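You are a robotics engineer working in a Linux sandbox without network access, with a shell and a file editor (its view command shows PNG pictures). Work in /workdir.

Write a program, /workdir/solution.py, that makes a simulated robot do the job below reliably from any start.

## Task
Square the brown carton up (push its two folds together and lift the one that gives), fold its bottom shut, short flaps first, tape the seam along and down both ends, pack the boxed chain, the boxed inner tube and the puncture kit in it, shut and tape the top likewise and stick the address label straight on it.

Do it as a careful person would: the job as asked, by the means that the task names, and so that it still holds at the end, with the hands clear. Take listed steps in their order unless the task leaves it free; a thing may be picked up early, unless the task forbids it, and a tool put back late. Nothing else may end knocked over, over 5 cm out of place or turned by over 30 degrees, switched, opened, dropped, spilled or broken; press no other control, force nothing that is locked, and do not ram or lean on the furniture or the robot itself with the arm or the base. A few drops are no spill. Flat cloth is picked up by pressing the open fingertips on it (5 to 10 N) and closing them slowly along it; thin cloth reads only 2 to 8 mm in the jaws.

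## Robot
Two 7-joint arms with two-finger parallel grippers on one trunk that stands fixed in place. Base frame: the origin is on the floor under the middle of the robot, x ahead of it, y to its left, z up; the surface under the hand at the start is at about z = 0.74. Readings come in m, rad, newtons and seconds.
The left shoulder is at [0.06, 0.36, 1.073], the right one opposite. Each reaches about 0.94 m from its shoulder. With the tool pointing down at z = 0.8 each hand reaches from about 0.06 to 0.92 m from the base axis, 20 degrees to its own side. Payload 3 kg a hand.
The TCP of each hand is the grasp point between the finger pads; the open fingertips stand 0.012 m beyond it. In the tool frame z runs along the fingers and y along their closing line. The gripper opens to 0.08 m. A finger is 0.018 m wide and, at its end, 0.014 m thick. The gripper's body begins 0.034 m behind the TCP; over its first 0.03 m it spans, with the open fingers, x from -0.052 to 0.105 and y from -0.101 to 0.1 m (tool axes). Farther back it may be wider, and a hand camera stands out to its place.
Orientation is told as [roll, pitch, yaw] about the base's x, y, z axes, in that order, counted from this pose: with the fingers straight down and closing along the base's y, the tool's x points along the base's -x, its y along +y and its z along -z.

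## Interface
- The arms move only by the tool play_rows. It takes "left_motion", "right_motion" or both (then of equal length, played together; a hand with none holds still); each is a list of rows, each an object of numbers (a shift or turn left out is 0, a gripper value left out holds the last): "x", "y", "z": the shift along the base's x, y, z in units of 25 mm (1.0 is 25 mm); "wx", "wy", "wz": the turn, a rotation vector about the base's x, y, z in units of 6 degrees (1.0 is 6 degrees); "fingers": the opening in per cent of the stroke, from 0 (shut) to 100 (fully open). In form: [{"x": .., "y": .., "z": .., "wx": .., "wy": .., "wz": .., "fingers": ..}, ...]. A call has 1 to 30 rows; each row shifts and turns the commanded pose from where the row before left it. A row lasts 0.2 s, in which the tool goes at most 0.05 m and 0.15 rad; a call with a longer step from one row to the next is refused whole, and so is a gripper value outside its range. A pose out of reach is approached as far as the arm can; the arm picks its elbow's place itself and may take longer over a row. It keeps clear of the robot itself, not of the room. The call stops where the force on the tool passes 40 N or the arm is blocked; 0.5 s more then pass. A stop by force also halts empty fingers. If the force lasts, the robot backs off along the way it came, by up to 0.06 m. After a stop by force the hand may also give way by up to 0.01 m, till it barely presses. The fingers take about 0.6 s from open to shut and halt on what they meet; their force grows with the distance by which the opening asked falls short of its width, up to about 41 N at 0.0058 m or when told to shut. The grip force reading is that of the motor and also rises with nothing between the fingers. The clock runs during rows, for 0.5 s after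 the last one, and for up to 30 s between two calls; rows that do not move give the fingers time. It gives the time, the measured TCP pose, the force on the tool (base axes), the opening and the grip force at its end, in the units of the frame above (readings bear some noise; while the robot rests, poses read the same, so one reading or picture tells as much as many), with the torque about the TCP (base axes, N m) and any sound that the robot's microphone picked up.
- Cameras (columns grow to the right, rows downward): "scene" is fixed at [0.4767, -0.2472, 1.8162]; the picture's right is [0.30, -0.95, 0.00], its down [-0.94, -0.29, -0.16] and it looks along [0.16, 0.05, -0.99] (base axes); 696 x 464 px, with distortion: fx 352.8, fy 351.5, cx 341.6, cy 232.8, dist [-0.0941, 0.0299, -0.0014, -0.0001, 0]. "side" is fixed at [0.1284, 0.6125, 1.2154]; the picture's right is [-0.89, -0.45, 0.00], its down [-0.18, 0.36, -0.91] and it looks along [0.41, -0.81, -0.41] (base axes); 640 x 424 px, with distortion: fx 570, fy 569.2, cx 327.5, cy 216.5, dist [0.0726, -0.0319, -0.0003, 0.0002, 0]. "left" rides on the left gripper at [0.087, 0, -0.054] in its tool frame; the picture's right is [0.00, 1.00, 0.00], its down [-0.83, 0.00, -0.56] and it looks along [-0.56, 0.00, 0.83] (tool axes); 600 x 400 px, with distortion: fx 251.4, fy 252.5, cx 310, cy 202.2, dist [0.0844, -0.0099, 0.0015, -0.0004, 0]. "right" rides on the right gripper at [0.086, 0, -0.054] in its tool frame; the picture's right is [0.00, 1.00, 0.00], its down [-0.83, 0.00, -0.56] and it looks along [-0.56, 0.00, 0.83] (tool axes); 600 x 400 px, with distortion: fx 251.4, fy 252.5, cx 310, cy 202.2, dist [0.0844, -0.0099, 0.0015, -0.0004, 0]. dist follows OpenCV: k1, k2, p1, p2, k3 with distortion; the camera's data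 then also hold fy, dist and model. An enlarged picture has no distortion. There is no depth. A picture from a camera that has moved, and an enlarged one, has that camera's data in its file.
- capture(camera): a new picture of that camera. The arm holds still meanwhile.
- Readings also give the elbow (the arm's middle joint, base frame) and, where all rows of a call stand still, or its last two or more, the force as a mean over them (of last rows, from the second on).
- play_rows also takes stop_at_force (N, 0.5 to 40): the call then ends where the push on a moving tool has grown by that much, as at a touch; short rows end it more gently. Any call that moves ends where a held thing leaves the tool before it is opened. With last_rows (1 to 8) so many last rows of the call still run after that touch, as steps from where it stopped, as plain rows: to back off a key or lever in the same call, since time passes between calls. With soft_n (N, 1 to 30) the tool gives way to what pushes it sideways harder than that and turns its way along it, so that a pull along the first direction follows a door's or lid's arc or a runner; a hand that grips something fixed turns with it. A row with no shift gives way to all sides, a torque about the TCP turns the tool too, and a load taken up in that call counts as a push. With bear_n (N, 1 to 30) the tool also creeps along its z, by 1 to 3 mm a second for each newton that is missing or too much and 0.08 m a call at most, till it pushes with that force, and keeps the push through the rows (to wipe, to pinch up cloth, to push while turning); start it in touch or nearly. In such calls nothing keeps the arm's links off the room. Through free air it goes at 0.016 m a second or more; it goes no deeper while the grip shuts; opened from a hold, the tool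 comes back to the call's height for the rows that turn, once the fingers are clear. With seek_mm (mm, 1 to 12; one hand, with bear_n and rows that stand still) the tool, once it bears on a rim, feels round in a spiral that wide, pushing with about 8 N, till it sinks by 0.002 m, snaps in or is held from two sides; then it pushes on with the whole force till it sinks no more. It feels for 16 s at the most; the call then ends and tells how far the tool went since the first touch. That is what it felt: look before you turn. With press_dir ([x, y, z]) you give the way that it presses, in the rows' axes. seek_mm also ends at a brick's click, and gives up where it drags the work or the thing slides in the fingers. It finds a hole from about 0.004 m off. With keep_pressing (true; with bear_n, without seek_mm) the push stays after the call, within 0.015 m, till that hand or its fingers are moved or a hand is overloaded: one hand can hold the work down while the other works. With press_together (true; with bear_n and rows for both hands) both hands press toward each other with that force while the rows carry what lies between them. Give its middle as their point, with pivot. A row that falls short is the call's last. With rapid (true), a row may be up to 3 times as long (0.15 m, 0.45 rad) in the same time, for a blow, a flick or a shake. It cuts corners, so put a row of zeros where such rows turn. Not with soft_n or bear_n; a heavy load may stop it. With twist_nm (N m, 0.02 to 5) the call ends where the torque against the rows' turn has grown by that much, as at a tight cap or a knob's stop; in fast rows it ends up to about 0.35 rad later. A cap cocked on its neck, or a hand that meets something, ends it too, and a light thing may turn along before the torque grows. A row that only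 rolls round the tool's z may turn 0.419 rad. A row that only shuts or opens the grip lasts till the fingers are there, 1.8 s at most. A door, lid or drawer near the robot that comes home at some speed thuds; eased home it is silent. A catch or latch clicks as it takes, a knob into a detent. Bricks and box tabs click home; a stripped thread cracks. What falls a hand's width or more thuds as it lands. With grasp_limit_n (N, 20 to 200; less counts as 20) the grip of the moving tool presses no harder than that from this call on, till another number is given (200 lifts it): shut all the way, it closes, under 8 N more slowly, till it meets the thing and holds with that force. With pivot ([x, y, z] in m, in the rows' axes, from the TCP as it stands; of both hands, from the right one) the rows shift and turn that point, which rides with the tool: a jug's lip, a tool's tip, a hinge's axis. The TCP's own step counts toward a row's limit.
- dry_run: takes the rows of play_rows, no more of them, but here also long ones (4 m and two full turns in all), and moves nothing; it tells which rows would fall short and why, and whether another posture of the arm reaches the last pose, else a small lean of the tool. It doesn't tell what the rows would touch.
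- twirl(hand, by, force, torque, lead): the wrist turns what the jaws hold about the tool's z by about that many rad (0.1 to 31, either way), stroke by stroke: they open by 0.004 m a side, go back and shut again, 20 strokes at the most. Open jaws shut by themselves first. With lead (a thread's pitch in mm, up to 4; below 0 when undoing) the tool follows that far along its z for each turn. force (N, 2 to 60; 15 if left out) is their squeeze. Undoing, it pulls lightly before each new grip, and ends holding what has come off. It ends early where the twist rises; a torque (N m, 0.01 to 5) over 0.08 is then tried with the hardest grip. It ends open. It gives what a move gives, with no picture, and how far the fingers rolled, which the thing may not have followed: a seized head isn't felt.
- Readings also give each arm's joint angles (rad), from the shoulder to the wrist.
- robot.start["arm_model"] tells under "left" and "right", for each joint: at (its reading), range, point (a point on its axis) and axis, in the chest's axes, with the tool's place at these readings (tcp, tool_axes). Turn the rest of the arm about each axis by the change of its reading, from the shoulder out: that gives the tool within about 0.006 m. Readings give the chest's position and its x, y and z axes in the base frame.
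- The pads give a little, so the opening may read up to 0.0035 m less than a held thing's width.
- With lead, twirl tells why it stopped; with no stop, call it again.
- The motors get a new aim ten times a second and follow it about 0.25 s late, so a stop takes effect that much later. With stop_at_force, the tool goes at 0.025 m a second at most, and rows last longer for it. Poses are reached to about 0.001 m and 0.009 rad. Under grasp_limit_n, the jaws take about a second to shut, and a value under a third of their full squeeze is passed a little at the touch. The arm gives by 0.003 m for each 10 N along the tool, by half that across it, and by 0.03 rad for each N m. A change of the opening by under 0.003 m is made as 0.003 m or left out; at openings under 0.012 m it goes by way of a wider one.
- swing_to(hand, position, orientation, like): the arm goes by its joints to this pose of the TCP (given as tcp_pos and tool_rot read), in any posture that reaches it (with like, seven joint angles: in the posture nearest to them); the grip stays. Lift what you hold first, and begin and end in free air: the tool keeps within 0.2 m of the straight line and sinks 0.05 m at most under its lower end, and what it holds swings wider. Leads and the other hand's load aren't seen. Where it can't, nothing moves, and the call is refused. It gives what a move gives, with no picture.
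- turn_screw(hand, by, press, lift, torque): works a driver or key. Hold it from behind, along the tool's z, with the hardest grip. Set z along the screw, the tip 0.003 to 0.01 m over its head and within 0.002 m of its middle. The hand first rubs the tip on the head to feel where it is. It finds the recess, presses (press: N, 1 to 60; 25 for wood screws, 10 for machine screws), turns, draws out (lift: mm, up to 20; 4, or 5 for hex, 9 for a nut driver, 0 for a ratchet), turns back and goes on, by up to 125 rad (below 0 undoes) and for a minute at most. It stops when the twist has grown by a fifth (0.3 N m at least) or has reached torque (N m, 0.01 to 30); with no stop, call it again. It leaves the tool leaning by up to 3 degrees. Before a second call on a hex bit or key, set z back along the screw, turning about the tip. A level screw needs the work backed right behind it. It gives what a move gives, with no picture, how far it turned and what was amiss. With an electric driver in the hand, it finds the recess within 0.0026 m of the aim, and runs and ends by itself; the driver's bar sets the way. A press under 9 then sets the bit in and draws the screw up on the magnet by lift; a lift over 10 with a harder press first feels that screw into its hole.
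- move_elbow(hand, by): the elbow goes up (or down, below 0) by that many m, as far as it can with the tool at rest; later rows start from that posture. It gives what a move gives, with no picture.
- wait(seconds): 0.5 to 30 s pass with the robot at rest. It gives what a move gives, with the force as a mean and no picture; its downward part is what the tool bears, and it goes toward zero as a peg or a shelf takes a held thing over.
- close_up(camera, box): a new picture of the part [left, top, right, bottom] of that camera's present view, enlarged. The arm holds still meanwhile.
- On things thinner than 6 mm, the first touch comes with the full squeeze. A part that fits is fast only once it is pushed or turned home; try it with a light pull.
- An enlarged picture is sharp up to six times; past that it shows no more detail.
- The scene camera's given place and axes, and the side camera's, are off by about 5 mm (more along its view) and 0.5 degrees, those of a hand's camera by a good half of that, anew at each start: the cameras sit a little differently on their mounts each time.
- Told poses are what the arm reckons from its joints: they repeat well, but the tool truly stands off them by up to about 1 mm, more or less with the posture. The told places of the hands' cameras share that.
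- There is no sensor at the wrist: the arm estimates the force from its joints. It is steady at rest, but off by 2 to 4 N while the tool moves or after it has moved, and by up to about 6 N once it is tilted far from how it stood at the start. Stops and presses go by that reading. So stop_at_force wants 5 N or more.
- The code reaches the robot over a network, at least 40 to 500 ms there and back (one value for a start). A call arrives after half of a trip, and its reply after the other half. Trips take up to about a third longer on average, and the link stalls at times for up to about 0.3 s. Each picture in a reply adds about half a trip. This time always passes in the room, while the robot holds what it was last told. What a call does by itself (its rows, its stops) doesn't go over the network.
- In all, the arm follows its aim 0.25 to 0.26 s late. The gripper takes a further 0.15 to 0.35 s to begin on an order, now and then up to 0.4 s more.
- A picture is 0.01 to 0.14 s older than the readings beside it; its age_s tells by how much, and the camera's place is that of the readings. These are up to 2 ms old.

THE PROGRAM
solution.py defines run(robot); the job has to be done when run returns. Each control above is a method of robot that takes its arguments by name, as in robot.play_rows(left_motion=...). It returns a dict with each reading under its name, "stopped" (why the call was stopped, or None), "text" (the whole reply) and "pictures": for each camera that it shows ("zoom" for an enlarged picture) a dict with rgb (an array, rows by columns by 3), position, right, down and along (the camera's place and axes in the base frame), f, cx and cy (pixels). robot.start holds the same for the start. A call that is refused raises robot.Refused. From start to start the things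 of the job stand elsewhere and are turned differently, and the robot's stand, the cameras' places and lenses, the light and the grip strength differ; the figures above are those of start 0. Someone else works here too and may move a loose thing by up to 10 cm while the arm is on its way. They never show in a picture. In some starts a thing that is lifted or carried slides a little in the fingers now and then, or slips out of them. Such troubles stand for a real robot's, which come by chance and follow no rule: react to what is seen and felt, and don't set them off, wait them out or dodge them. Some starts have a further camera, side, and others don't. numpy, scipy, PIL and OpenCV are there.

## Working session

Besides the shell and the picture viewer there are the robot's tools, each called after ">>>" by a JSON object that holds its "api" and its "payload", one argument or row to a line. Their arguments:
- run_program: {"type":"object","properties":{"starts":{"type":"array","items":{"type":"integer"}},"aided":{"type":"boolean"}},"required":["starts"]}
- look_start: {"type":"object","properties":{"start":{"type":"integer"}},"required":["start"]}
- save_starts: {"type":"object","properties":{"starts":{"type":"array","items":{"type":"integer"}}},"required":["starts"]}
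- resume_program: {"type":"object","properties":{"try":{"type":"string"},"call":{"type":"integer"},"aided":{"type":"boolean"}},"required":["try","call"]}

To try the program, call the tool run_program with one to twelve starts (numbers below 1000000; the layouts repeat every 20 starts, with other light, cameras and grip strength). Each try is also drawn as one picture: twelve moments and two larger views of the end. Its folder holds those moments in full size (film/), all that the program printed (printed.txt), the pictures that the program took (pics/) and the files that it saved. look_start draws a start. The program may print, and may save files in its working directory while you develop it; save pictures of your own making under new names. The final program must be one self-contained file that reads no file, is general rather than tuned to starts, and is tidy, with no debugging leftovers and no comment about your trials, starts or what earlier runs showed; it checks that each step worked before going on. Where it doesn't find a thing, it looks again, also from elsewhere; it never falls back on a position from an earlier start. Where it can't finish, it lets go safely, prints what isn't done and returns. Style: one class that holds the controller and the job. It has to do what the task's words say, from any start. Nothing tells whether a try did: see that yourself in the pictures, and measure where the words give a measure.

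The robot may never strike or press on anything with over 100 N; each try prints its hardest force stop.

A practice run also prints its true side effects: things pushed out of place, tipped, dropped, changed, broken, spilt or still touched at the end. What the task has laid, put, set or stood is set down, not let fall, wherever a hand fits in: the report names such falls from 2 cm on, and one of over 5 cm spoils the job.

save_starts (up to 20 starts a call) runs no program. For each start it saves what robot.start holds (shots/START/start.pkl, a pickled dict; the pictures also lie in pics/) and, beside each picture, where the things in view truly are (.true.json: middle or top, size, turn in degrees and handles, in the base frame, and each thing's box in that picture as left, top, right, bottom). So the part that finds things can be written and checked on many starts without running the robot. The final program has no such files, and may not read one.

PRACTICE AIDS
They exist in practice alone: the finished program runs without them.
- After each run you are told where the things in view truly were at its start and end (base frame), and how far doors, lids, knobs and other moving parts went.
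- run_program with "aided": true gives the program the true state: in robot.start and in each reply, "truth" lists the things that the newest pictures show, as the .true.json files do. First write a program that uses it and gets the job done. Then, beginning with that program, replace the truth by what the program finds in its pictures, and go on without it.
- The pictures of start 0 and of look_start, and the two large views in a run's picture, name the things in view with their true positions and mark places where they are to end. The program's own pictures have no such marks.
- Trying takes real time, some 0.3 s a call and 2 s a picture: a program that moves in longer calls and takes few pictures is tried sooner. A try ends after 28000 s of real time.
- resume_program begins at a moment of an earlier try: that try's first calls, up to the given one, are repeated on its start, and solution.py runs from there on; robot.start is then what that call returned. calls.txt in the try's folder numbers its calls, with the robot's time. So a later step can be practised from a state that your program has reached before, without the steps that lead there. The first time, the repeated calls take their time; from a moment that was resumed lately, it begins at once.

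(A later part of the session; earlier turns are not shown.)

```bash
cd /workdir; sed -n 340,669p src/e_job.py
```

```text
            self.locate(GUN, "right")
            if apart(self.things[GUN], self.gun_home) < 0.03:
                return
            self.make_room(work(carton_boxes(self.stance, self.angles), errand=self.gun_errand()), self.after_taping())
            self.travel(parked("left"))
            self.take_gun(0.015)
            self.put_down("right", self.gun_home)
        raise Failure("the tape gun is not back in its place")

    def measure_sag(self, otherwise):
        """See how far the gun has turned in the jaws, from where the edges of its handle meet in the picture."""
        if abs(self.gap("right") - 0.022) > 0.006:
            raise Failure("the tape gun has slipped")
        view, = self.photos(["right"])
        rows, edges, misfit = np.arange(20, 240, 4), [], 0.0
        light = np.log(cv2.GaussianBlur(view.rgb, (0, 0), 1.5)[rows] + 12.0)
        reddening = np.gradient(light[..., 0] - light[..., 1], axis=1)[:, 40:-40]
        for columns in (reddening.argmax(1) + 40, reddening.argmin(1) + 40):
            slope, offset = siegelslopes(columns, rows)
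            edges.append(vec(-1, slope, offset))
            misfit = max(misfit, np.median(abs(slope * rows + offset - columns)))
        way = self.pose("right")[1].T @ view.axes @ np.linalg.solve(view.lens, np.cross(*edges))
        sag = math.degrees(math.atan(-way[2] / way[0]))
        if misfit > 4 or not -8 < sag < GUN_SAG:
            sag = otherwise
        elif -3 < sag < 1.5:                           # no more than the picture's noise
            sag = 0.0
        self.load["right"] = GUN, (GUN_GRIP, gun_hold(sag))
        return sag

    def roller_lag(self):
        """How far the gun's roller stays behind where it was sent, along the carton's axes."""
        _, (grip, hold) = self.load["right"]
        there, sent = (p + axes @ hold.T @ (GUN_ROLLER - grip) for p, axes in (self.pose("right"), self.aim["right"]))
        return (there - sent) @ rot(Z, self.place[2])

    def feel_far_wall(self, path):
        """Touch the far end with the roller; gives the carton's place as felt."""
        place = self.place
        self.move(path[:2], place, 0.02)
        for _ in range(4):
            self.move(path[2:], place, 0.005)
            lag = self.roller_lag()[0]
            place = shifted(place, max(lag, 0) - 0.005)
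            if lag > 0.002:
                return place
        raise Failure("the gun found no wall")

    def round_near_edge(self, path, place):
        """Bring the roller round the near edge, farther out if it hangs on it; gives the carton's place as felt."""
        for _ in range(3):
            self.move(path, place, 0.006, 0.06)
            if self.roller_lag()[2] < 0.002:
                return place
            place = shifted(place, -0.006)
        raise Failure("the gun hangs on the near edge")

    def run_tape(self, attempt):
        """Run the tape up the far end, along the seam and down the near end, while the left hand holds the flaps."""
        def bridge(height, opening=None, aside=(0, 0)):
            return {"left": holding(aside[0] - 0.06, aside[1], top + height, rot(Y, -30) @ down(0), opening)}

        def steady(y, height):
            return {"left": holding(0, y, top + height, flank(1, 40))}

        stance, top = self.stance, HINGE[self.stance] + BOARD / 2
        self.make_room(self.taping_job(stance), self.after_taping())
        self.travel(key_at(self.place, bridge(0.08, STROKE)) | parked("right"))
        self.move([bridge(0.03, STROKE), bridge(-0.005, 0.062)], self.place, 0.008)
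        self.take_gun(0.04)
        self.travel(taping(stance).far_end[0], self.place, top + 0.02, 0.025)

        sag = self.measure_sag(GUN_SAG)
        twist = np.interp(self.now["right_gripper_force"], (16, 20, 30), (22, 17, 8)) + 2 * attempt
        slide = 0.0004 * (twist - 3)
        place = self.feel_far_wall(taping(stance, sag).far_end)
        self.move(taping(stance, sag, twist).rise, place, 0.005, 0.06)
        place = shifted(place, -0.002)
        self.move(taping(stance, sag, twist, slide).corner, place, 0.005, 0.06)
        sag = self.measure_sag(sag)
        self.move(taping(stance, sag, twist, slide).landing, place, 0.005, 0.06)
        slide += np.clip(self.roller_lag()[2] - 0.004, -0.005, 0.01)

        paths = taping(stance, sag, twist, slide)
        self.expect(stance, self.place, (90, 90, 90, 90, self.angles[4]))
        self.move(paths.first_half, place, 0.009)
        self.move([bridge(0.03)], place, 0.01)
        self.move([bridge(0.06, aside=(-0.03, 0.17)), steady(0.17, 0.05), steady(0.06, 0.02)], place, 0.035, 0.14)
        self.move([steady(0.06, -0.006)], place, 0.006)
        self.move(paths.second_half, place, 0.012, 0.09)
        place = self.round_near_edge(paths.rounding, place)
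        self.move(paths.descent, place, 0.005, 0.06)

        cuts = self.cuts
        for keys in (paths.cut[:2], *([key] for key in paths.cut[2:])):
            if self.cuts == cuts:
                self.move(keys, place, 0.006, 0.06)
        self.move(paths.away, place, 0.02)
        self.move([steady(0.06, 0.03), steady(0.2, 0.13)], place, 0.025)
        self.move(paths.forward, place, 0.03, slack=0.1)
        self.put_down("right", self.gun_home)

    def after_taping(self):
        return self.turning_job() if self.stance == "inverted" else self.labelling_job()

    def is_taped(self):
        """Whether the tape shows all along the seam and well down both ends."""
        return self.tape_contrast(self.find_carton() + self.look_at_ends()).min() > 0.15

    def tape(self, attempt):
        if not (attempt and self.is_taped()):
            if attempt:
                self.search(GUN)
            self.run_tape(attempt)
            if not self.is_taped():
                raise Failure("the tape does not cover the seam and both ends")
        self.angles[:4] = 90

    def look_at_ends(self):
        middle, along = origin(self.place) + Z * (HINGE[self.stance] - 0.02), rot(Z, self.place[2]) @ X * LENGTH / 2
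        self.travel({"left": lookout(middle - along, 145, 0.18, 0.22),
                     "right": lookout(middle + along, -55, 0.16, 0.17)}, slack=0.1)
        return self.photos()

    def band_contrast(self, view, line):
        """For each point of a line on the carton, how much the colour there differs from that on both sides of it."""
        points = line[:, None] + np.outer(np.linspace(-0.06, 0.06, 61), Y)
        rgb, seen = self.sample(view, spread(self.place[None], points.reshape(-1, 3)).reshape(points.shape))
        warmth = cv2.blur(np.log((rgb[..., 0] + 8.0) / (rgb[..., 2] + 8.0)), (3, 1))
        shifts = [(np.minimum(abs(warmth[:, i - 6] - warmth[:, i - 18]), abs(warmth[:, i + 6] - warmth[:, i + 18]))
                   * seen[:, i - 18:i + 19].all(1)) for i in range(20, 41)]
        return max(shifts, key=np.sum)

    def tape_contrast(self, views):
        """How plainly the tape shows at points of the seam and the ends; the last two views are of the ends."""
        top, end = HINGE[self.stance] + BOARD / 2, (LENGTH + BOARD) / 2
        seam = np.array([(x, 0, top) for x in np.linspace(-0.095, 0.095, 20)])
        tails = [self.band_contrast(view, np.array([(s * end, 0, top - z) for z in (0.018, 0.024, 0.03)]))
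                 for s, view in zip((-1, 1), views[-2:])]
        return np.concatenate([np.max([self.band_contrast(view, seam) for view in views], axis=0), *tails])

    def turn_onto_end(self, attempt):
        if self.stance == "inverted":
            self.make_room(self.turning_job())
        self.tumble(turning_over()[0], "on end")

    def turn_upright(self, attempt):
        self.tumble(turning_over()[1], "upright", 0.03)

    def closing_jobs(self):
        """The work after packing; folding the first long flap may push the carton aside."""
        return self.shutting_job(), self.taping_job("upright"), self.labelling_job(), self.labelling_job(-0.015)

    def packing_jobs(self):
        return (*(self.packing_ways(name) for name in GOODS if name in self.things), *self.closing_jobs())

    def splay(self, attempt):
        """Bend the long top flaps outward, so that a hand fits into the carton."""
        self.make_room(self.splaying_job(), *self.packing_jobs())
        out, back = splaying()
        self.travel(out[0], self.place)
        self.move(out[1:], self.place)
        self.pause(9)
        self.move(back, self.place)
        self.angles[2:4] = -79
        self.find_carton(2, 3)
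        if max(self.angles[2:4]) > -66:
            raise Failure("the long flaps did not stay out")

    def is_packed(self, name):
        """Whether a thing is to be seen in the carton, on its floor or on another thing."""
        views = self.find_carton()
        walls = [placed(self.place, box) for box in carton_boxes(self.stance, self.angles)]
        for reach, floor, x in itertools.product((0.025, 0.06), (0.006, 0.05), (0, -0.06)):
            thing = shape(goods_boxes(name, floor), colour=SHAPES[name].colour)
            place, quality = self.fit(views, thing, shifted(self.place, x, 0, 90), reach, 600 * reach, walls)
            if quality > 0.36 and (abs(seen_from(self.place, (origin(place), EYE))[0]) < (0.1, 0.04, 1)).all():
                return True
        return False

    def pack(self, name, attempt):
        if not (attempt and self.is_packed(name)):
            if attempt:
                self.search(name)
            self.put_in(name)
            if not self.is_packed(name):
                raise Failure(f"the {name} is not in the carton")
        del self.things[name]

    def put_in(self, name):
        for _ in range(4):
            hand, yaw = self.make_room(*self.packing_jobs())
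            grasp, goal = grasping(name, hand, yaw), lowering(name, hand)
            self.travel(key_at(self.things[name], raised(grasp, 0.15)) | parked(other(hand)))
            if self.take(name, grasp, GOODS[name][1], 25):
                break
        else:
            raise Failure(f"the {name} does not stay in its place")
        self.travel(raised(goal, 0.08), self.place, speed=0.035)
        self.move([raised(goal, 0.025)], self.place, 0.015)
        self.move([goal], self.place, 0.005, stop_at_force=9)
        self.grip([hand], GOODS[name][1] + 0.009)
        del self.load[hand]
        self.step({hand: Z * 0.04}, speed=0.01)
        if name == CHAIN:
            self.clear_middle(hand)

    def clear_middle(self, hand):
        """Open the fingers in the middle of the carton, which clears it for the other things."""
        key = {hand: (vec(0.002, 0, 0.033), lowering(TUBE, hand)[hand][1], 0)}
        self.travel(raised(key, 0.03), self.place)
        self.gently([key], self.place)
        for opening in (0.03, 0.045, 0.062, 0.045):
            self.grip([hand], opening)

    def lay_label(self):
        """Peel the label off the feeder and lay it on the carton."""
        top, peel = HINGE["upright"] + BOARD / 2, peeling()
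        self.make_room(self.labelling_job())
        target = origin(self.things[LABEL_NAME]) + Z * LABEL_HEIGHT
        self.travel({"right": lookout(target, 200, 0.08, 0.22)} | parked("left"), ceiling=0.13, slack=0.1)
        self.locate(LABEL_NAME, "right")
        self.swing("right", placed(self.things[LABEL_NAME], raised(peel[0], 0.16)["right"]), WITH_LABEL)
        self.move(peel[:1], self.things[LABEL_NAME], 0.025)
        self.move(peel[1:], self.things[LABEL_NAME], 0.006)
        self.grip(["right"], 0)
        self.move([{"right": (peel[-1]["right"][0] + shift, peel[-1]["right"][1], None)}
                   for shift in (Z * 0.02, vec(0.01, 0, 0.06), vec(0.01, 0, 0.13))], self.things[LABEL_NAME], 0.008)
        lay = laying(top)
        self.move(lay[:1], self.place, 0.025)
        self.move(lay[1:], self.place, 0.005)
        self.grip(["right"], 0.012)
        position, axes, _ = lay[-1]["right"]
        self.move([{"right": (position + shift, axes, None)} for shift in ((-0.015, 0, 0.001), (-0.04, 0, 0.003))],
                  self.place, 0.005)
        self.step({"right": Z * 0.17}, speed=0.03)
        self.swing("right", placed(self.place, (vec(0, -0.1, 0.28), down(60))), BESIDE)

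    def find_label(self):
        """The label's place on the carton, or None."""
        views = self.find_carton()
        thing = shape(label_boxes(HINGE["upright"] + BOARD / 2), colour=SHAPES[LABEL_NAME].colour)
        label, quality = self.fit(views, thing, shifted(self.place, -0.007, -0.036), 0.04, 15)
        return label if quality > 0.3 else None

    def stick_label(self, attempt):
        top, label = HINGE["upright"] + BOARD / 2, self.find_label() if attempt else None
        if label is None:
            self.lay_label()
            label = self.find_label()
        if label is None:
            raise Failure("the label does not lie on the carton")
        dabs = [{"right": (vec(x, 0, top + z), down(0), 0.03)}
                for x in (0.04, 0, -0.04) for z in (0.022, 0.0095, 0.0095, 0.022)]
        self.travel(key_at(label, dabs[0]) | parked("left"), ceiling=0.13)
        self.move(dabs[1:], label, 0.006)
        label = self.find_label()
        if label is None or abs(wrap(label[2] - self.place[2], 0, 180)) > 8:
            raise Failure("the label is not straight on the carton")
        self.travel(parked("left") | parked("right"))

    def let_go(self):
        """Put down what the hands hold and take them clear of the work."""
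        anyhow = functools.partial(contextlib.suppress, Failure, self.robot.Refused)
        self.aim = {hand: self.pose(hand) for hand in SIDE}
        for hand in SIDE:
            if self.gap(hand) < 0.01:
                self.unload(hand)
            for _ in range(3):
                if hand in self.load:
                    with anyhow():
                        self.put_down(hand, self.things[self.load[hand][0]])
            if hand in self.load:
                with anyhow():
                    self.step({hand: Z * (TABLE - self.pose(hand)[0][2])}, slack=0.1, stop_at_force=6)
            if hand in self.load or self.gap(hand) < 0.03:
                self.unload(hand)
                self.grip([hand], min(STROKE, self.gap(hand) + 0.025))
        for _ in range(3):
            with anyhow():
                self.step({hand: self.pose(hand)[1] @ vec(0.01, 0, -0.015) + Z * 0.01 for hand in SIDE}, slack=0.1)
                return self.travel(parked("left") | parked("right"), ceiling=CEILING["inverted"], slack=0.1)

    def steps(self):
        return [("find the things", self.survey),
                ("square the carton up", self.square_up),
                ("stand it on its top", self.stand_up),
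                ("fold the short bottom flaps", self.fold_short_flaps),
                ("fold the long bottom flaps", self.fold_long_bottom_flaps),
                ("tape the bottom", self.tape),
                ("put the tape gun aside", self.return_gun),
                ("turn it onto its end", self.turn_onto_end),
                ("turn it upright", self.turn_upright),
                ("open the top", self.splay),
                *((f"pack the {name}", functools.partial(self.pack, name)) for name in GOODS),
                ("fold the short top flaps", self.fold_short_flaps),
                ("fold the long top flaps", self.fold_long_top_flaps),
                ("tape the top", self.tape),
                ("put the tape gun back", self.return_gun),
                ("stick the label on", self.stick_label)]

    def perform(self, step):
        """Do a step; after a failure, take the hands clear, look again and try anew, twice with more effort."""
        for attempt in range(ATTEMPTS):
            try:
                return step(min(attempt, 2))
            except (Failure, self.robot.Refused):
                self.let_go()
                if attempt == ATTEMPTS - 1:
                    raise
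                if self.stance in HINGE and not self.former and min(self.angles[2:4]) < 90:
                    self.find_carton(0, 1, 2, 3)
                elif self.stance != FLAT:
                    self.find_carton()

    def run(self):
        steps = self.steps()
        for number, (what, step) in enumerate(steps):
            try:
                self.perform(step)
            except (Failure, self.robot.Refused) as trouble:
                if step != self.return_gun:
                    print(f"Stopped, since {trouble}. Not done: " + "; ".join(rest for rest, _ in steps[number:]) + ".")
                    return
                print(f"Not done, since {trouble}: {what}.")
        print("The carton is packed, taped and labelled.")


def run(robot):
    CartonPacker(robot).run()
```

```bash
cd /workdir; cat lg.sh; cat src/z_dev.py; ls; ls runs 2>/dev/null | tail -15
```

```text
#!/bin/bash
# lg.sh run : brief logs
for d in /workdir/runs/$1*; do echo "== $(basename $d)"; grep -v '^   room\|^   swing\|^   plan\|^   rec.*err\|^   see\|^      former\|^   gun\|^   lag\|^   sag' $d/log.txt | cat - <(grep 'BAD' $d/log.txt) | awk '/^\[/{s=$1; next} {print s,$0}' | sed 's/  */ /g' | cut -c1-${2:-210}; done


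# ---- development wrapper
import pickle, time, base64, traceback, builtins
def log(*a):
    with open('log.txt', 'a') as f: builtins.print(*a, file=f)
def fmt(p): return '(%.3f,%.3f,%.1f)' % tuple(p)
TN = {GUN: 'red tape gun', LABEL_NAME: 'address label', TRAY_NAME: 'order tray', FLAT: 'brown carton'}
class Step:
    def __init__(s, f, g): s.f, s.g = f, g
    def __call__(s, a): return s.f(a)
    def __eq__(s, o): return s.g == o
class Dev(CartonPacker):
    stepno = 0; cuts = 0; former = None
    def call(self, control, **a):
        try: r = CartonPacker.call(self, control, **a)
        except self.robot.Refused as e: log('   REFUSED', control, str(e)[:200]); raise
        self.n += 1
        if control == 'capture' and self.lastc != 'capture': self.fresh = {}
        self.lastc = control
        for t in r.get('truth') or []:
            self.fresh[t['name']] = t
            if 'now' not in t and 'centre' in t and 'shirt' not in t['name'] and 'shorts' not in t['name'] and not (t['name'] == 'address label' and self.stepno == 17):
                old = self.truth.get(t['name'])
                if old and np.linalg.norm(vec(*old['centre']) - t['centre']) > .012 and t['name'] not in ['brown carton'] + [TN.get(l[0], l[0]) for l in self.load.values()]:
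                    log(f"   ~moved {t['name']} {old['centre']} y{old.get('yaw')} -> {t['centre']} y{t.get('yaw')} t{t.get('tilt')} call {self.n}")
            self.truth[t['name']] = t
        if r.get('stopped'): 'as much as was asked' in r['stopped'] and sys._getframe(2).f_code.co_name in ('put_down', 'square_up') or log(f"   stop call {self.n} {sys._getframe(2).f_code.co_name}: {r['stopped'][:130]}")
        for line in r.get('text', '').splitlines():
            if ('short by' in line and 'row 1:' not in line) or ('heard' in line and line.replace('heard:', '').replace('rip', '').replace('snap', '').strip(' ,')): log(f'   text {self.n} {sys._getframe(2).f_code.co_name}:', re.sub(r'hand out of reach.*\((row)', r'\1', line)[-110:])
        if control == 'swing_to': log(f"   swing {self.n} {a['hand']} -> {np.round(r[a['hand'] + '_joint angles'], 1)}")
        self.holds = {h: v for h, v in getattr(self, 'holds', {}).items() if h in self.load}
        for h, (name, _) in self.load.items():
            t = [t for t in r.get('truth') or [] if t['name'] == TN.get(name, name)]
            if t and sys._getframe(1).f_code.co_name != 'grip':
                p, ax = self.pose(h); rel = np.r_[(vec(*t[0]['centre']) - p) @ ax * 1000, self.gap(h) * 1000]
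                if h in self.holds and np.linalg.norm(rel - self.holds[h]) > (4 if name != GUN else 25): log(f'   SLIDE {self.n} {name} {np.round(self.holds[h], 1)} -> {np.round(rel, 1)} yaw {t[0]["yaw"]} tilt {t[0]["tilt"]}'); self.holds[h] = rel
                self.holds.setdefault(h, rel)
        T = {t['name']: t for t in r.get('truth') or []}; g = T.get('red tape gun'); c = T.get('brown carton')
        if g and c and self.stepno in (5, 15) and 'right_motion' in a and 'right' in self.load and g['tilt'] > 60 and self.stance in HINGE:
            hd = wrap(c['yaw'], self.place[2], 180); n = rot(Z, hd) @ Y; m = vec(*c['centre']); m = m + n * .077 * np.sign((origin(self.place) - m) @ n); pl = vec(*m[:2], hd)
            cc, hh = (seen_from(pl, (vec(*q), EYE))[0] for q in (g['centre'], g['handles'][0])); tcp = seen_from(pl, self.pose('right'))
            d = tcp[1] @ -X; tw = np.degrees(np.arcsin(np.clip((self.gap('right') - .022) / .0215, 0, 1))) * np.sign((vec(*g['centre']) - self.pose('right')[0]) @ self.pose('right')[1][:, 1] - .0172)
            pit = np.degrees(np.arctan2(-d[0], -d[2])) - tw; ro = cc + rot(Y, pit) @ np.column_stack([-Z, X, -Y]) @ vec(*GUN_ROLLER[:2], 0) - Z * (HINGE[self.stance] + .002)
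            log(f"   gun {self.n} {np.round(ro * 1000).astype(int)[::2]} p{pit:.0f} tw{tw:.0f} F{np.round(self.force('right') @ rot(Z, hd))[::2]} L{self.force('left')[2]:.0f}", ''.join(l[7:] for l in r['text'].splitlines() if 'heard' in l))
        hs = [h for h in SIDE if h + '_motion' in a or a.get('hand') == h]
        with open('trace.txt', 'a') as f:
            builtins.print(self.n, f"t{r.get('time', 0):.0f}/{time.time() - self.t0:.0f}", control, sys._getframe(2).f_code.co_name, sys._getframe(3).f_code.co_name, *[f"{h[0]} p{np.round(r[h + '_tcp_pos'], 3)} F{r[h + '_force']} g{r[h + '_finger_gap']} q{np.round(r[h + '_joint angles'], 2)}" for h in hs],
                           ' '.join(sorted(f"{t['name'][13]}{t['name'].split()[3][0].upper()}{t['now']:.0f}" for t in r.get('truth') or [] if 'now' in t)), [(t['name'][-4:], t['centre'], t['yaw'], t['tilt']) for t in r.get('truth') or [] if t['name'] in ['brown carton'] + [TN.get(l[0], l[0]) for l in self.load.values()]], file=f)
        return r
    def true_carton(self):
        T = self.fresh
        if 'brown carton' not in T: return None
        c = T['brown carton']; f = vec(*c['centre']); spin = 90 * (self.stance in ('lying',))
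        hd = self.place[2] if self.stance == 'on end' else wrap(c['yaw'] + spin, self.place[2], 180)
        if 'brown carton back wall' in T: m = (f + T['brown carton back wall']['centre']) / 2
        elif self.stance == 'lying': return None
        else:
            n = rot(Z, hd) @ Y; m = f + n * .077 * np.sign((origin(self.place) - f) @ n)
        if self.stance == 'on end':
            if 'brown carton back wall' in T:
                d = f - T['brown carton back wall']['centre']; hd = wrap(np.degrees(np.arctan2(d[1], d[0])) + 90, hd, 180)
            m = m + rot(Z, hd) @ X * .037
        place = vec(*m[:2], hd); ang = np.full(5, np.nan)
        if self.stance in HINGE:
            for t in T.values():
                if 'flap' in t['name'] and 'pivot' in t and t['pivot'][2] > TABLE + HINGE[self.stance] - .03:
                    p = seen_from(place, (vec(*t['pivot']), EYE))[0]
                    ang[int(p[0] > 0) if abs(p[0]) > .07 else 2 + int(p[1] > 0)] = t['now']
        for t in T.values():
            if t['name'].endswith('left wall') or t['name'].endswith('right wall'): ang[4] = t['now'] - 90
        return place, ang
    def match_carton(self, views, stance, guess, angles, free, reach):
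        t0 = time.time(); p, a, q = CartonPacker.match_carton(self, views, stance, guess, angles, free, reach)
        if self.former and angles is self.former[2]: log(f'      former {stance} {fmt(p)} q{q:.2f}'); return p, a, q
        tr = self.true_carton()
        pickle.dump(([SimpleNamespace(**{k: ({} if k == 'edges' else x) for k, x in vars(v).items()}) for v in views], stance, guess, angles, free, tr, self.things, self.clutter), open(f'view_{self.n:03d}.pkl', 'wb'))
        s = f"   see[{self.n}] {stance} r{reach} {fmt(p)} {np.round(a).astype(int)} q{q:.2f} dguess {np.round((p - guess) * (1000, 1000, 1)).astype(int)}"
        if tr:
            e = p - tr[0]; s += f" | err {np.round(e * (1000, 1000, 1), 1)} true {np.round(tr[1])}"
            bad = np.linalg.norm(e[:2]) > .005 or abs(e[2]) > 2.5 or q <= CARTON_FIT or np.nanmax(np.r_[0, abs(a - tr[1])[[i for i in free if i < 4]]]) > 7
            if bad: s += ' BAD'
            if bad and OVERRIDE: p, q = tr[0], .5; a = np.where(np.isnan(tr[1]) | (np.arange(5) == 4), angles, tr[1])
        log(s, f'{time.time() - t0:.0f}s'); return p, a, q
    quality = 0
    def fit(self, *a, **k):
        r = CartonPacker.fit(self, *a, **k); self.quality = max(self.quality, r[1]); return r
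    def recognise(self, name, views, hint):
        self.quality = 0; p = CartonPacker.recognise(self, name, views, hint); t = (self.fresh if len(views) < 5 else self.truth).get(TN.get(name, name))
        s = f"   rec[{self.n}] {name} {None if p is None else fmt(p)} q{self.quality:.2f}"
        if t and p is not None:
            tp = shifted(vec(*t['centre'][:2], t['yaw'] + 90 * (name in (FLAT, LABEL_NAME, TRAY_NAME))), 0, -.075 * (name == FLAT)); s += f" err {np.round(np.r_[(p - tp)[:2] * 1000, wrap(p[2] - tp[2], 0, 180)], 1)}"
        if len(views) < 5: pickle.dump(([SimpleNamespace(**{k: ({} if k == 'edges' else x) for k, x in vars(v).items()}) for v in views], name, hint, t, self.things, self.clutter), open(f'rec_{self.n:03d}.pkl', 'wb'))
        if len(views) < 5 or p is None: log(s)
        return p
    def measure_sag(self, o):
        h = CartonPacker.measure_sag(self, o); log('   sag', round(h, 1), 'true', self.truth.get('red tape gun', {}).get('tilt'), 'grip', self.now['right_gripper_force']); return h
    def stays(self, name, place, hands):
        ok = CartonPacker.stays(self, name, place, hands); ok or log('   NOT staying', name); return ok
    def roller_lag(self):
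        l = CartonPacker.roller_lag(self); log('   lag', np.round(l * 1000, 1), self.now['right_force']); return l
    def tape_contrast(self, views):
        pickle.dump(([SimpleNamespace(**{k: ({} if k == 'edges' else x) for k, x in vars(v).items()}) for v in views], self.stance, self.place), open(f'ends_{self.n:03d}.pkl', 'wb')); c = CartonPacker.tape_contrast(self, views); log('   tape', c.min() > .15, f'seam {c[:20].min():.2f}', np.round(c[20:], 2)); return c
    def find_label(self):
        l = CartonPacker.find_label(self); t = self.fresh.get('address label', {}); log('   label', None if l is None else (np.round(seen_from(self.place, (origin(l), EYE))[0][:2] * 1000), round(wrap(l[2] - self.place[2], 0, 180), 1)), t.get('centre'), t.get('yaw'), t.get('tilt')); return l
    def is_packed(self, name):
        ok = CartonPacker.is_packed(self, name); t = self.fresh.get(name); log('   packed', ok, t and (np.round(seen_from(self.place, (vec(*t['centre']), EYE))[0] * 1000), round(wrap(t['yaw'] - self.place[2], 90, 180)), t['tilt'])); return ok
    def best_place(self, jobs):
        t0 = time.time(); p = CartonPacker.best_place(self, jobs)
        log(f"   plan {fmt(self.place)} -> {fmt(p)}", np.round([self.rate(j, p[None])[0] for j in jobs], 2), f'{time.time() - t0:.0f}s'); return p
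    def make_room(self, *jobs):
        w = CartonPacker.make_room(self, *jobs); log(f"   room {self.rate(jobs[0], self.place[None])[0]:.2f} {w or ''}"); return w
    def save(self, number):
        pickle.dump({k: v for k, v in vars(self).items() if k not in ('robot', 'now')} | {'first': number, 'now': {k: v for k, v in self.now.items() if k not in ('pictures', 'truth', 'text', 'arm_model')}}, open(f'state_{number:02d}.pkl', 'wb'))
    def let_go(self):
        log('   FAIL', str(sys.exc_info()[1])[:90], [f.name + ':' + str(f.lineno) for f in traceback.extract_tb(sys.exc_info()[2])][1:])
        if STOP_ON_FAIL:
            try: self.call('capture', camera='side')
            except Exception: self.call('capture', camera='scene')
            raise SystemExit
        CartonPacker.let_go(self)
    def steps(self):
        def wrapped(i, what, step):
            def f(attempt):
                self.stepno = i
                if not attempt: self.save(i)
                log(f"[{i}] {what} call {self.n} t{self.now['time']:.0f} real {time.time() - self.t0:.0f}" + ' retry' * attempt); return step(attempt)
            return Step(f, step)
        return [(w, wrapped(i, w, s)) for i, (w, s) in enumerate(CartonPacker.steps(self))][self.first:LAST + 1]
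import sys
def run(robot):
    if STATE:
        d = Dev.__new__(Dev); vars(d).update(pickle.loads(base64.b64decode(STATE))); d.robot = robot; d.now.update(robot.start)
    else:
        d = Dev(robot); d.n = 0; d.first = 0; d.fresh = {}; d.lastc = ''; d.truth = {t['name']: t for t in robot.start.get('truth') or []}
    d.t0 = time.time()
    try: experiment(d) if 'experiment' in globals() else d.run()
    except SystemExit: pass
    except Exception: log(traceback.format_exc())
    log(f"END call {d.n} t{d.now['time']:.0f} real {time.time() - d.t0:.0f}")
build.py
cal.py
cur_start
e.tmp
e1.py
e2.py
exp.py
exp_gun.py
exp_sq.py
exp_t2.py
exp_tape.py
ikmap.py
kin.py
lay.py
lg.sh
lib.py
m.py
mem.py
mk.sh
mont.py
off.py
p1.txt
p2.txt
pics
plan_test.py
pt2.py
pv.py
runs
shots
solution.py
src
start0
sub.py
t.py
t_in.py
t_sag.py
tilt.py
v
ve.py
vis.py
vstat.py
vt.py
vt1.py
vv.py
vw.py
z.sh
070_start29
070_start31
070_start35
070_start37
071_start29
072_start21
072_start26
072_start27
072_start30
072_start32
072_start33
072_start34
072_start36
072_start38
072_start39
```

```bash
cd /workdir; sed -n '/^\[4\]/,/^\[6\]/p' runs/072_start34/log.txt | cut -c1-170; awk '$1>=108 && $1<=135' runs/072_start34/trace.txt | cut -c1-230
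```

```text
[4] fold the long bottom flaps call 78 t209 real 390
   plan (0.556,-0.197,-92.9) -> (0.600,-0.050,-9.0) [0.78 0.74] 26s
   see[90] inverted r0.018 (0.603,-0.052,-9.8) [90 90  0  0 -1] q0.27 dguess [ 3 -2 -1] | err [ 1.2 -1.5 -0.8] true [91. 91. -0.  0. -3.] 2s
   room 0.82 
   see[100] inverted r0.018 (0.603,-0.055,-10.1) [92 92 53 50 -1] q0.29 dguess [ 0 -3  0] | err [ 1.7 -1.9 -1.1] true [91. 91. 53. 52. -2.] 5s
[5] tape the bottom call 100 t280 real 507
   room 0.79 
   rec[107] tape gun (0.544,-0.576,-98.7) q0.53 err [ 1.  -1.2 -0.7]
   rec[109] tape gun (0.544,-0.575,-99.0) q0.51 err [ 1.   0.1 -1. ]
   gun 113 [145  40] p0 tw-0 F[-2. -2.] L10 
   gun 114 [145  40] p0 tw-0 F[-2. -2.] L10 
   sag 0.0 true 90 grip 25.8
   gun 116 [139 -53] p0 tw-0 F[ 1. -0.] L10 
   gun 117 [124 -53] p-1 tw-0 F[ 2. -2.] L10 
   lag [ 4.3 -1.9 -0. ] [2.2, 1.2, -2.3]
   gun 118 [121  -4] p2 tw9 F[ 3. -3.] L10 rip, rip
   gun 119 [107  15] p0 tw-0 F[-1. -3.] L11 
   sag 0.0 true 90 grip 24.9
   gun 121 [99 11] p0 tw-0 F[-2.  6.] L10 rip
   lag [-1.1 -0.2  3.5] [-1.6, 0.3, 5.6]
   gun 122 [-5 11] p0 tw-0 F[-1.  8.] L10 rip, rip
   gun 126 [-108   12] p-60 tw1 F[-1.  5.] L11 rip, rip, rip
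   text 127 round_near_edge: right row 6: joint 2, 6 at its end (1 is at the shoulder); short by 0.008 m and 0.017 rad)
   gun 127 [-124   12] p-61 tw-0 F[ 0. -2.] L11 
   FAIL a pose is out of reach ['__call__:1763', 'f:1879', 'tape:1532', 'run_tape:1509', 'round_near_edge:1470', 'move:617']
   text 128 travel: right row 2: joint 6 at its end (1 is at the shoulder); short by 0.032 m and 0.017 rad)
   gun 128 [-126   46] p-61 tw-0 F[-1. -2.] L11 
   see[141] inverted r0.018 (0.603,-0.053,-10.1) [90 90 90 90 -1] q0.26 dguess [-1  2  0] | err [ 1.   0.1 -1.1] true [91. 91. 90. 90. -3.] 3s
      former inverted (0.603,-0.053,-10.1) q0.25
[5] tape the bottom call 141 t384 real 706 retry
   see[145] inverted r0.018 (0.603,-0.054,-10.1) [90 90 90 90 -1] q0.26 dguess [ 0 -1  0] | err [ 1.  -0.6 -1.1] true [91. 91. 90. 90. -3.] 3s
   tape False seam 0.68 [0.02 0.   0.03 0.8  0.78 0.78]
   rec[154] tape gun (0.543,-0.580,-99.6) q0.46 err [ 0.3 -1.  -0.6]
   room 0.80 
   rec[161] tape gun (0.543,-0.579,-99.6) q0.55 err [ 0.3 -0.3 -0.6]
   rec[163] tape gun (0.544,-0.579,-99.1) q0.50 err [ 1.   0.4 -0.1]
   gun 167 [136  37] p0 tw-0 F[-0. -4.] L11 
   gun 168 [144  39] p0 tw-0 F[-2. -3.] L10 
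   gun 169 [144  39] p0 tw-0 F[-1. -3.] L11 
   sag 0.0 true 90 grip 28.4
   gun 171 [138 -55] p0 tw-0 F[-1. -2.] L11 
   gun 172 [124 -55] p-1 tw-0 F[ 4. -4.] L11 
   lag [ 5.4 -2.3 -0.1] [4.0, 1.5, -3.5]
   gun 173 [123  -6] p1 tw8 F[ 4. -4.] L11 rip, rip
   gun 174 [107  14] p0 tw-0 F[-2. -2.] L12 
   sag 0.0 true 90 grip 23.4
   gun 176 [99 11] p0 tw-0 F[0. 7.] L11 rip
   lag [-1.  -1.7  4.2] [0.2, 1.0, 6.8]
   gun 177 [-5 11] p0 tw-0 F[2. 7.] L12 rip, rip
   gun 181 [-106   12] p-60 tw1 F[-1.  2.] L11 rip, rip, rip
   gun 182 [-139   -8] p-66 tw-0 F[-1. -2.] L11 
   lag [ 0.  -2.3  0.1] [-1.2, 0.9, -2.2]
   gun 183 [-126  -45] p-70 tw-3 F[-7. -3.] L11 rip, rip
   gun 184 [-125  -49] p-46 tw-3 F[-5. -2.] L11 
   gun 185 [-126  -50] p-40 tw-3 F[-5. -3.] L11 snap
   gun 186 [-185   39] p-26 tw-0 F[-3. -3.] L11 
   gun 188 [52 58] p0 tw-0 F[-1. -2.] L0 
   swing 198 left -> [ 0.3 -0.1  0.1  2.2  0.2  0.9 -0.8]
   swing 200 right -> [-0.2  0.3  0.5  1.6  0.1  1.3 -1.8]
   see[203] inverted r0.018 (0.605,-0.053,-9.4) [90 90 90 90 -1] q0.26 dguess [2 1 1] | err [ 1.  -0.9 -1.4] true [91. 91. 90. 90. -3.] 9s
      former inverted (0.605,-0.053,-9.4) q0.26
   tape True seam 0.66 [0.69 0.71 0.7  0.77 0.77 0.77]
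[6] put the tape gun aside call 207 t537 real 928
108 t304/540 play_rows take take_gun r p[ 0.532 -0.543  0.802] F[-1.3, -0.8, 0.1] g0.05 q[-1.14  0.54  0.7   2.31 -0.73  0.52  1.87] bB90 bT1 bW93 fB90 fT0 lB91 rB91 rT0 rW87 [('rton', [0.617, 0.022, 0.861], 171.0, 90)]
109 t0/542 capture stays stays bB90 bT1 bW93 fB90 fT0 lB91 rB91 rT0 rW87 [('rton', [0.617, 0.022, 0.861], 171.0, 90)]
110 t308/547 play_rows gently take r p[ 0.531 -0.543  0.767] F[0.0, 0.0, 0.5] g0.05 q[-1.08  0.62  0.61  2.28 -0.83  0.48  1.94] bB90 bT1 bW93 fB90 fT0 lB91 rB91 rT0 rW87 [('rton', [0.617, 0.022, 0.861], 171.0, 90)]
111 t311/552 play_rows take take_gun r p[ 0.531 -0.543  0.767] F[-2.0, 0.2, 2.0] g0.022 q[-1.08  0.62  0.61  2.28 -0.83  0.47  1.94] bB90 bT1 bW93 fB90 fT0 lB91 rB91 rT0 rW87 [('rton', [0.617, 0.022, 0.861], 171.0, 90)]
112 t312/556 play_rows step take r p[ 0.532 -0.543  0.806] F[-1.0, 1.1, -3.5] g0.0218 q[-1.16  0.52  0.71  2.32 -0.7   0.52  1.84] bB90 bT1 bW93 fB90 fT0 lB91 rB91 rT0 rW87 [('rton', [0.617, 0.022, 0.861], 171.0, 90), (' gun', [0.
113 t319/572 play_rows travel run_tape r p[ 0.779 -0.084  1.122] F[-1.7, 1.7, -1.7] g0.0218 q[-0.71  1.12  1.35  1.58  0.71  0.64  1.25] bB90 bT1 bW93 fB90 fT0 lB91 rB91 rT0 rW87 [('rton', [0.617, 0.022, 0.861], 171.0, 90), (' gun
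114 t321/574 play_rows travel run_tape r p[ 0.779 -0.085  1.122] F[-1.6, 1.6, -1.8] g0.0218 q[-0.71  1.12  1.35  1.58  0.71  0.64  1.25] bB90 bT1 bW93 fB90 fT0 lB91 rB91 rT0 rW87 [('rton', [0.617, 0.022, 0.861], 171.0, 90), (' gun
115 t0/576 capture measure_sag measure_sag bB90 bT1 bW93 fB90 fT0 lB91 rB91 rT0 rW87 [('rton', [0.617, 0.022, 0.861], 171.0, 90), (' gun', [0.795, -0.089, 1.091], -154.0, 90)]
116 t323/581 play_rows feel_far_wall run_tape r p[ 0.773 -0.084  1.028] F[0.6, 0.4, -0.5] g0.0218 q[-0.7   1.25  1.29  1.61  0.72  0.62  1.1 ] bB90 bT1 bW93 fB90 fT0 lB91 rB91 rT0 rW87 [('rton', [0.617, 0.022, 0.861], 171.0, 90), 
117 t325/585 play_rows feel_far_wall run_tape r p[ 0.755 -0.081  1.028] F[2.2, 1.2, -2.3] g0.022 q[-0.74  1.24  1.32  1.7   0.74  0.58  1.04] bB90 bT1 bW93 fB90 lB91 lW87 rB91 rT0 rW87 [('rton', [0.617, 0.022, 0.861], 171.0, 90), 
118 t328/591 play_rows run_tape tape r p[ 0.759 -0.082  1.078] F[3.2, -0.1, -3.4] g0.0253 q[-0.74  1.14  1.33  1.68  0.79  0.61  1.3 ] bB90 bT1 bW93 fB90 fT0 lB91 rB91 rT0 rW87 [('rton', [0.616, 0.022, 0.861], 171.0, 90), (' gun',
119 t332/598 play_rows run_tape tape r p[ 0.741 -0.078  1.101] F[-0.7, 4.0, -3.4] g0.022 q[-0.79  1.13  1.4   1.75  0.78  0.56  1.14] bB90 bT1 bW93 fB90 fT0 lB91 rB91 rT0 rW87 [('rton', [0.616, 0.022, 0.861], 171.0, 90), (' gun', 
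120 t0/599 capture measure_sag measure_sag bB90 bT1 bW93 fB90 fT0 lB91 rB91 rT0 rW87 [('rton', [0.616, 0.022, 0.861], 171.0, 90), (' gun', [0.757, -0.082, 1.066], -115.0, 90)]
121 t334/604 play_rows run_tape tape r p[ 0.733 -0.076  1.097] F[-1.6, 0.3, 5.6] g0.022 q[-0.81  1.13  1.41  1.78  0.8   0.55  1.12] bB90 bT1 bW93 fB90 fT0 lB91 rB91 rT0 rW87 [('rton', [0.616, 0.022, 0.861], 171.0, 90), (' gun', [
122 t338/612 play_rows run_tape tape r p[ 0.631 -0.058  1.097] F[-0.8, 2.2, 7.7] g0.0218 q[-0.99  1.18  1.59  2.14  0.92  0.33  0.97] bB90 bT1 bW93 fB90 fT0 lB91 rB91 rT0 rW87 [('rton', [0.616, 0.022, 0.861], 171.0, 90), (' gun', 
123 t339/616 play_rows run_tape tape l p[ 0.543 -0.045  0.954] F[-0.1, -0.7, -0.6] g0.062 q[ 0.45  0.28  0.24  2.15 -0.91  0.38  1.29] bB90 bT1 bW93 fB90 lB91 lW87 rB91 rT0 rW87 [('rton', [0.616, 0.022, 0.861], 171.0, 90), (' gun'
124 t344/627 play_rows run_tape tape l p[0.611 0.005 0.945] F[-0.1, 0.6, -1.0] g0.0799 q[ 0.13  0.45  0.35  1.91  0.78  0.78 -1.87] bB90 bW93 fB90 fT0 lB91 lT0 lW87 rB91 rW87 [('rton', [0.616, 0.022, 0.861], 171.0, 90), (' gun', [
125 t346/632 play_rows run_tape tape l p[0.611 0.005 0.924] F[-3.0, 0.4, 10.9] g0.0797 q[ 0.13  0.49  0.36  1.91  0.8   0.74 -1.91] bB90 bW93 fB90 fT0 lB91 lT0 lW87 rB91 rW87 [('rton', [0.616, 0.022, 0.861], 171.0, 90), (' gun', [
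126 t352/645 play_rows run_tape tape r p[ 0.363 -0.01   1.035] F[-1.2, 0.8, 5.4] g0.0224 q[-1.04  1.72  1.48  2.94  0.09 -0.53  0.29] bB90 bW93 fB90 fT0 lB91 lT0 lW87 rB91 rW87 [('rton', [0.616, 0.022, 0.861], 171.0, 90), (' gun',
127 t354/649 play_rows round_near_edge run_tape r p[ 0.344 -0.008  1.034] F[0.5, 1.4, -1.7] g0.0218 q[-1.02  1.73  1.45  2.98  0.07 -0.57  0.26] bB90 bW93 fB90 fT0 lB91 lT0 lW87 rB91 rW87 [('rton', [0.616, 0.022, 0.861], 171.0, 90
128 t356/652 play_rows travel put_down r p[ 0.342 -0.009  1.067] F[-0.8, 1.1, -2.4] g0.0218 q[-1.01  1.56  1.52  2.99 -0.1  -0.58  0.56] bB90 bW93 fB90 fT0 lB91 lT0 lW87 rB91 rW87 [('rton', [0.616, 0.022, 0.861], 171.0, 90), (' gu
129 t361/666 play_rows travel put_down r p[ 0.531 -0.542  1.032] F[-0.7, -1.6, -5.0] g0.0218 q[-2.44  0.17  2.1   2.27 -0.16  0.96  1.48] bB90 bW93 fB90 fT0 lB91 lT0 lW87 rB91 rW87 [('rton', [0.616, 0.022, 0.861], 171.0, 90), (' g
130 t364/672 play_rows travel put_down r p[ 0.531 -0.542  0.797] F[-0.5, 0.0, -3.0] g0.0218 q[-2.56 -0.66  2.27  2.29  0.94  0.62  0.71] bB90 bW93 fB90 fT0 lB91 lT0 lW87 rB91 rW87 [('rton', [0.617, 0.022, 0.861], 171.0, 90), (' gu
131 t365/675 play_rows put_down let_go r p[ 0.531 -0.542  0.779] F[1.4, -0.4, -3.3] g0.022 q[-2.55 -0.73  2.28  2.26  1.04  0.63  0.65] bB90 bW93 fB90 fT0 lB91 lT0 lW87 rB91 rW87 [('rton', [0.617, 0.022, 0.861], 171.0, 90), (' gun
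132 t366/679 play_rows put_down let_go r p[ 0.532 -0.542  0.768] F[-0.6, -0.1, -1.6] g0.0218 q[-2.52 -0.79  2.26  2.25  1.12  0.66  0.62] bB90 bW93 fB90 fT0 lB91 lT0 lW87 rB91 rW87 [('rton', [0.617, 0.022, 0.861], 171.0, 90), (' g
133 t368/682 play_rows put_down let_go r p[ 0.532 -0.542  0.768] F[-0.2, -0.1, 1.3] g0.0419 q[-2.52 -0.79  2.26  2.25  1.11  0.66  0.62] bB90 bW93 fB90 fT0 lB91 lT0 lW87 rB91 rW87 [('rton', [0.617, 0.022, 0.861], 171.0, 90), (' gu
134 t370/684 play_rows step put_down r p[ 0.532 -0.542  0.828] F[0.6, -1.2, -0.9] g0.0419 q[-2.39 -0.69  2.08  2.3   0.98  0.73  0.7 ] bB90 bW93 fB90 fT0 lB91 lT0 lW87 rB91 rW87 [('rton', [0.617, 0.022, 0.861], 171.0, 90)]
135 t371/686 play_rows step let_go l p[0.615 0.022 0.939] F[0.6, -2.5, 0.6] g0.0799 q[ 0.1   0.45  0.35  1.92  0.79  0.78 -1.91] r p[ 0.533 -0.532  0.853] F[-1.8, -1.3, 0.8] g0.0419 q[-2.31 -0.63  2.01  2.32  0.9   0.75  0.76] bB9
```

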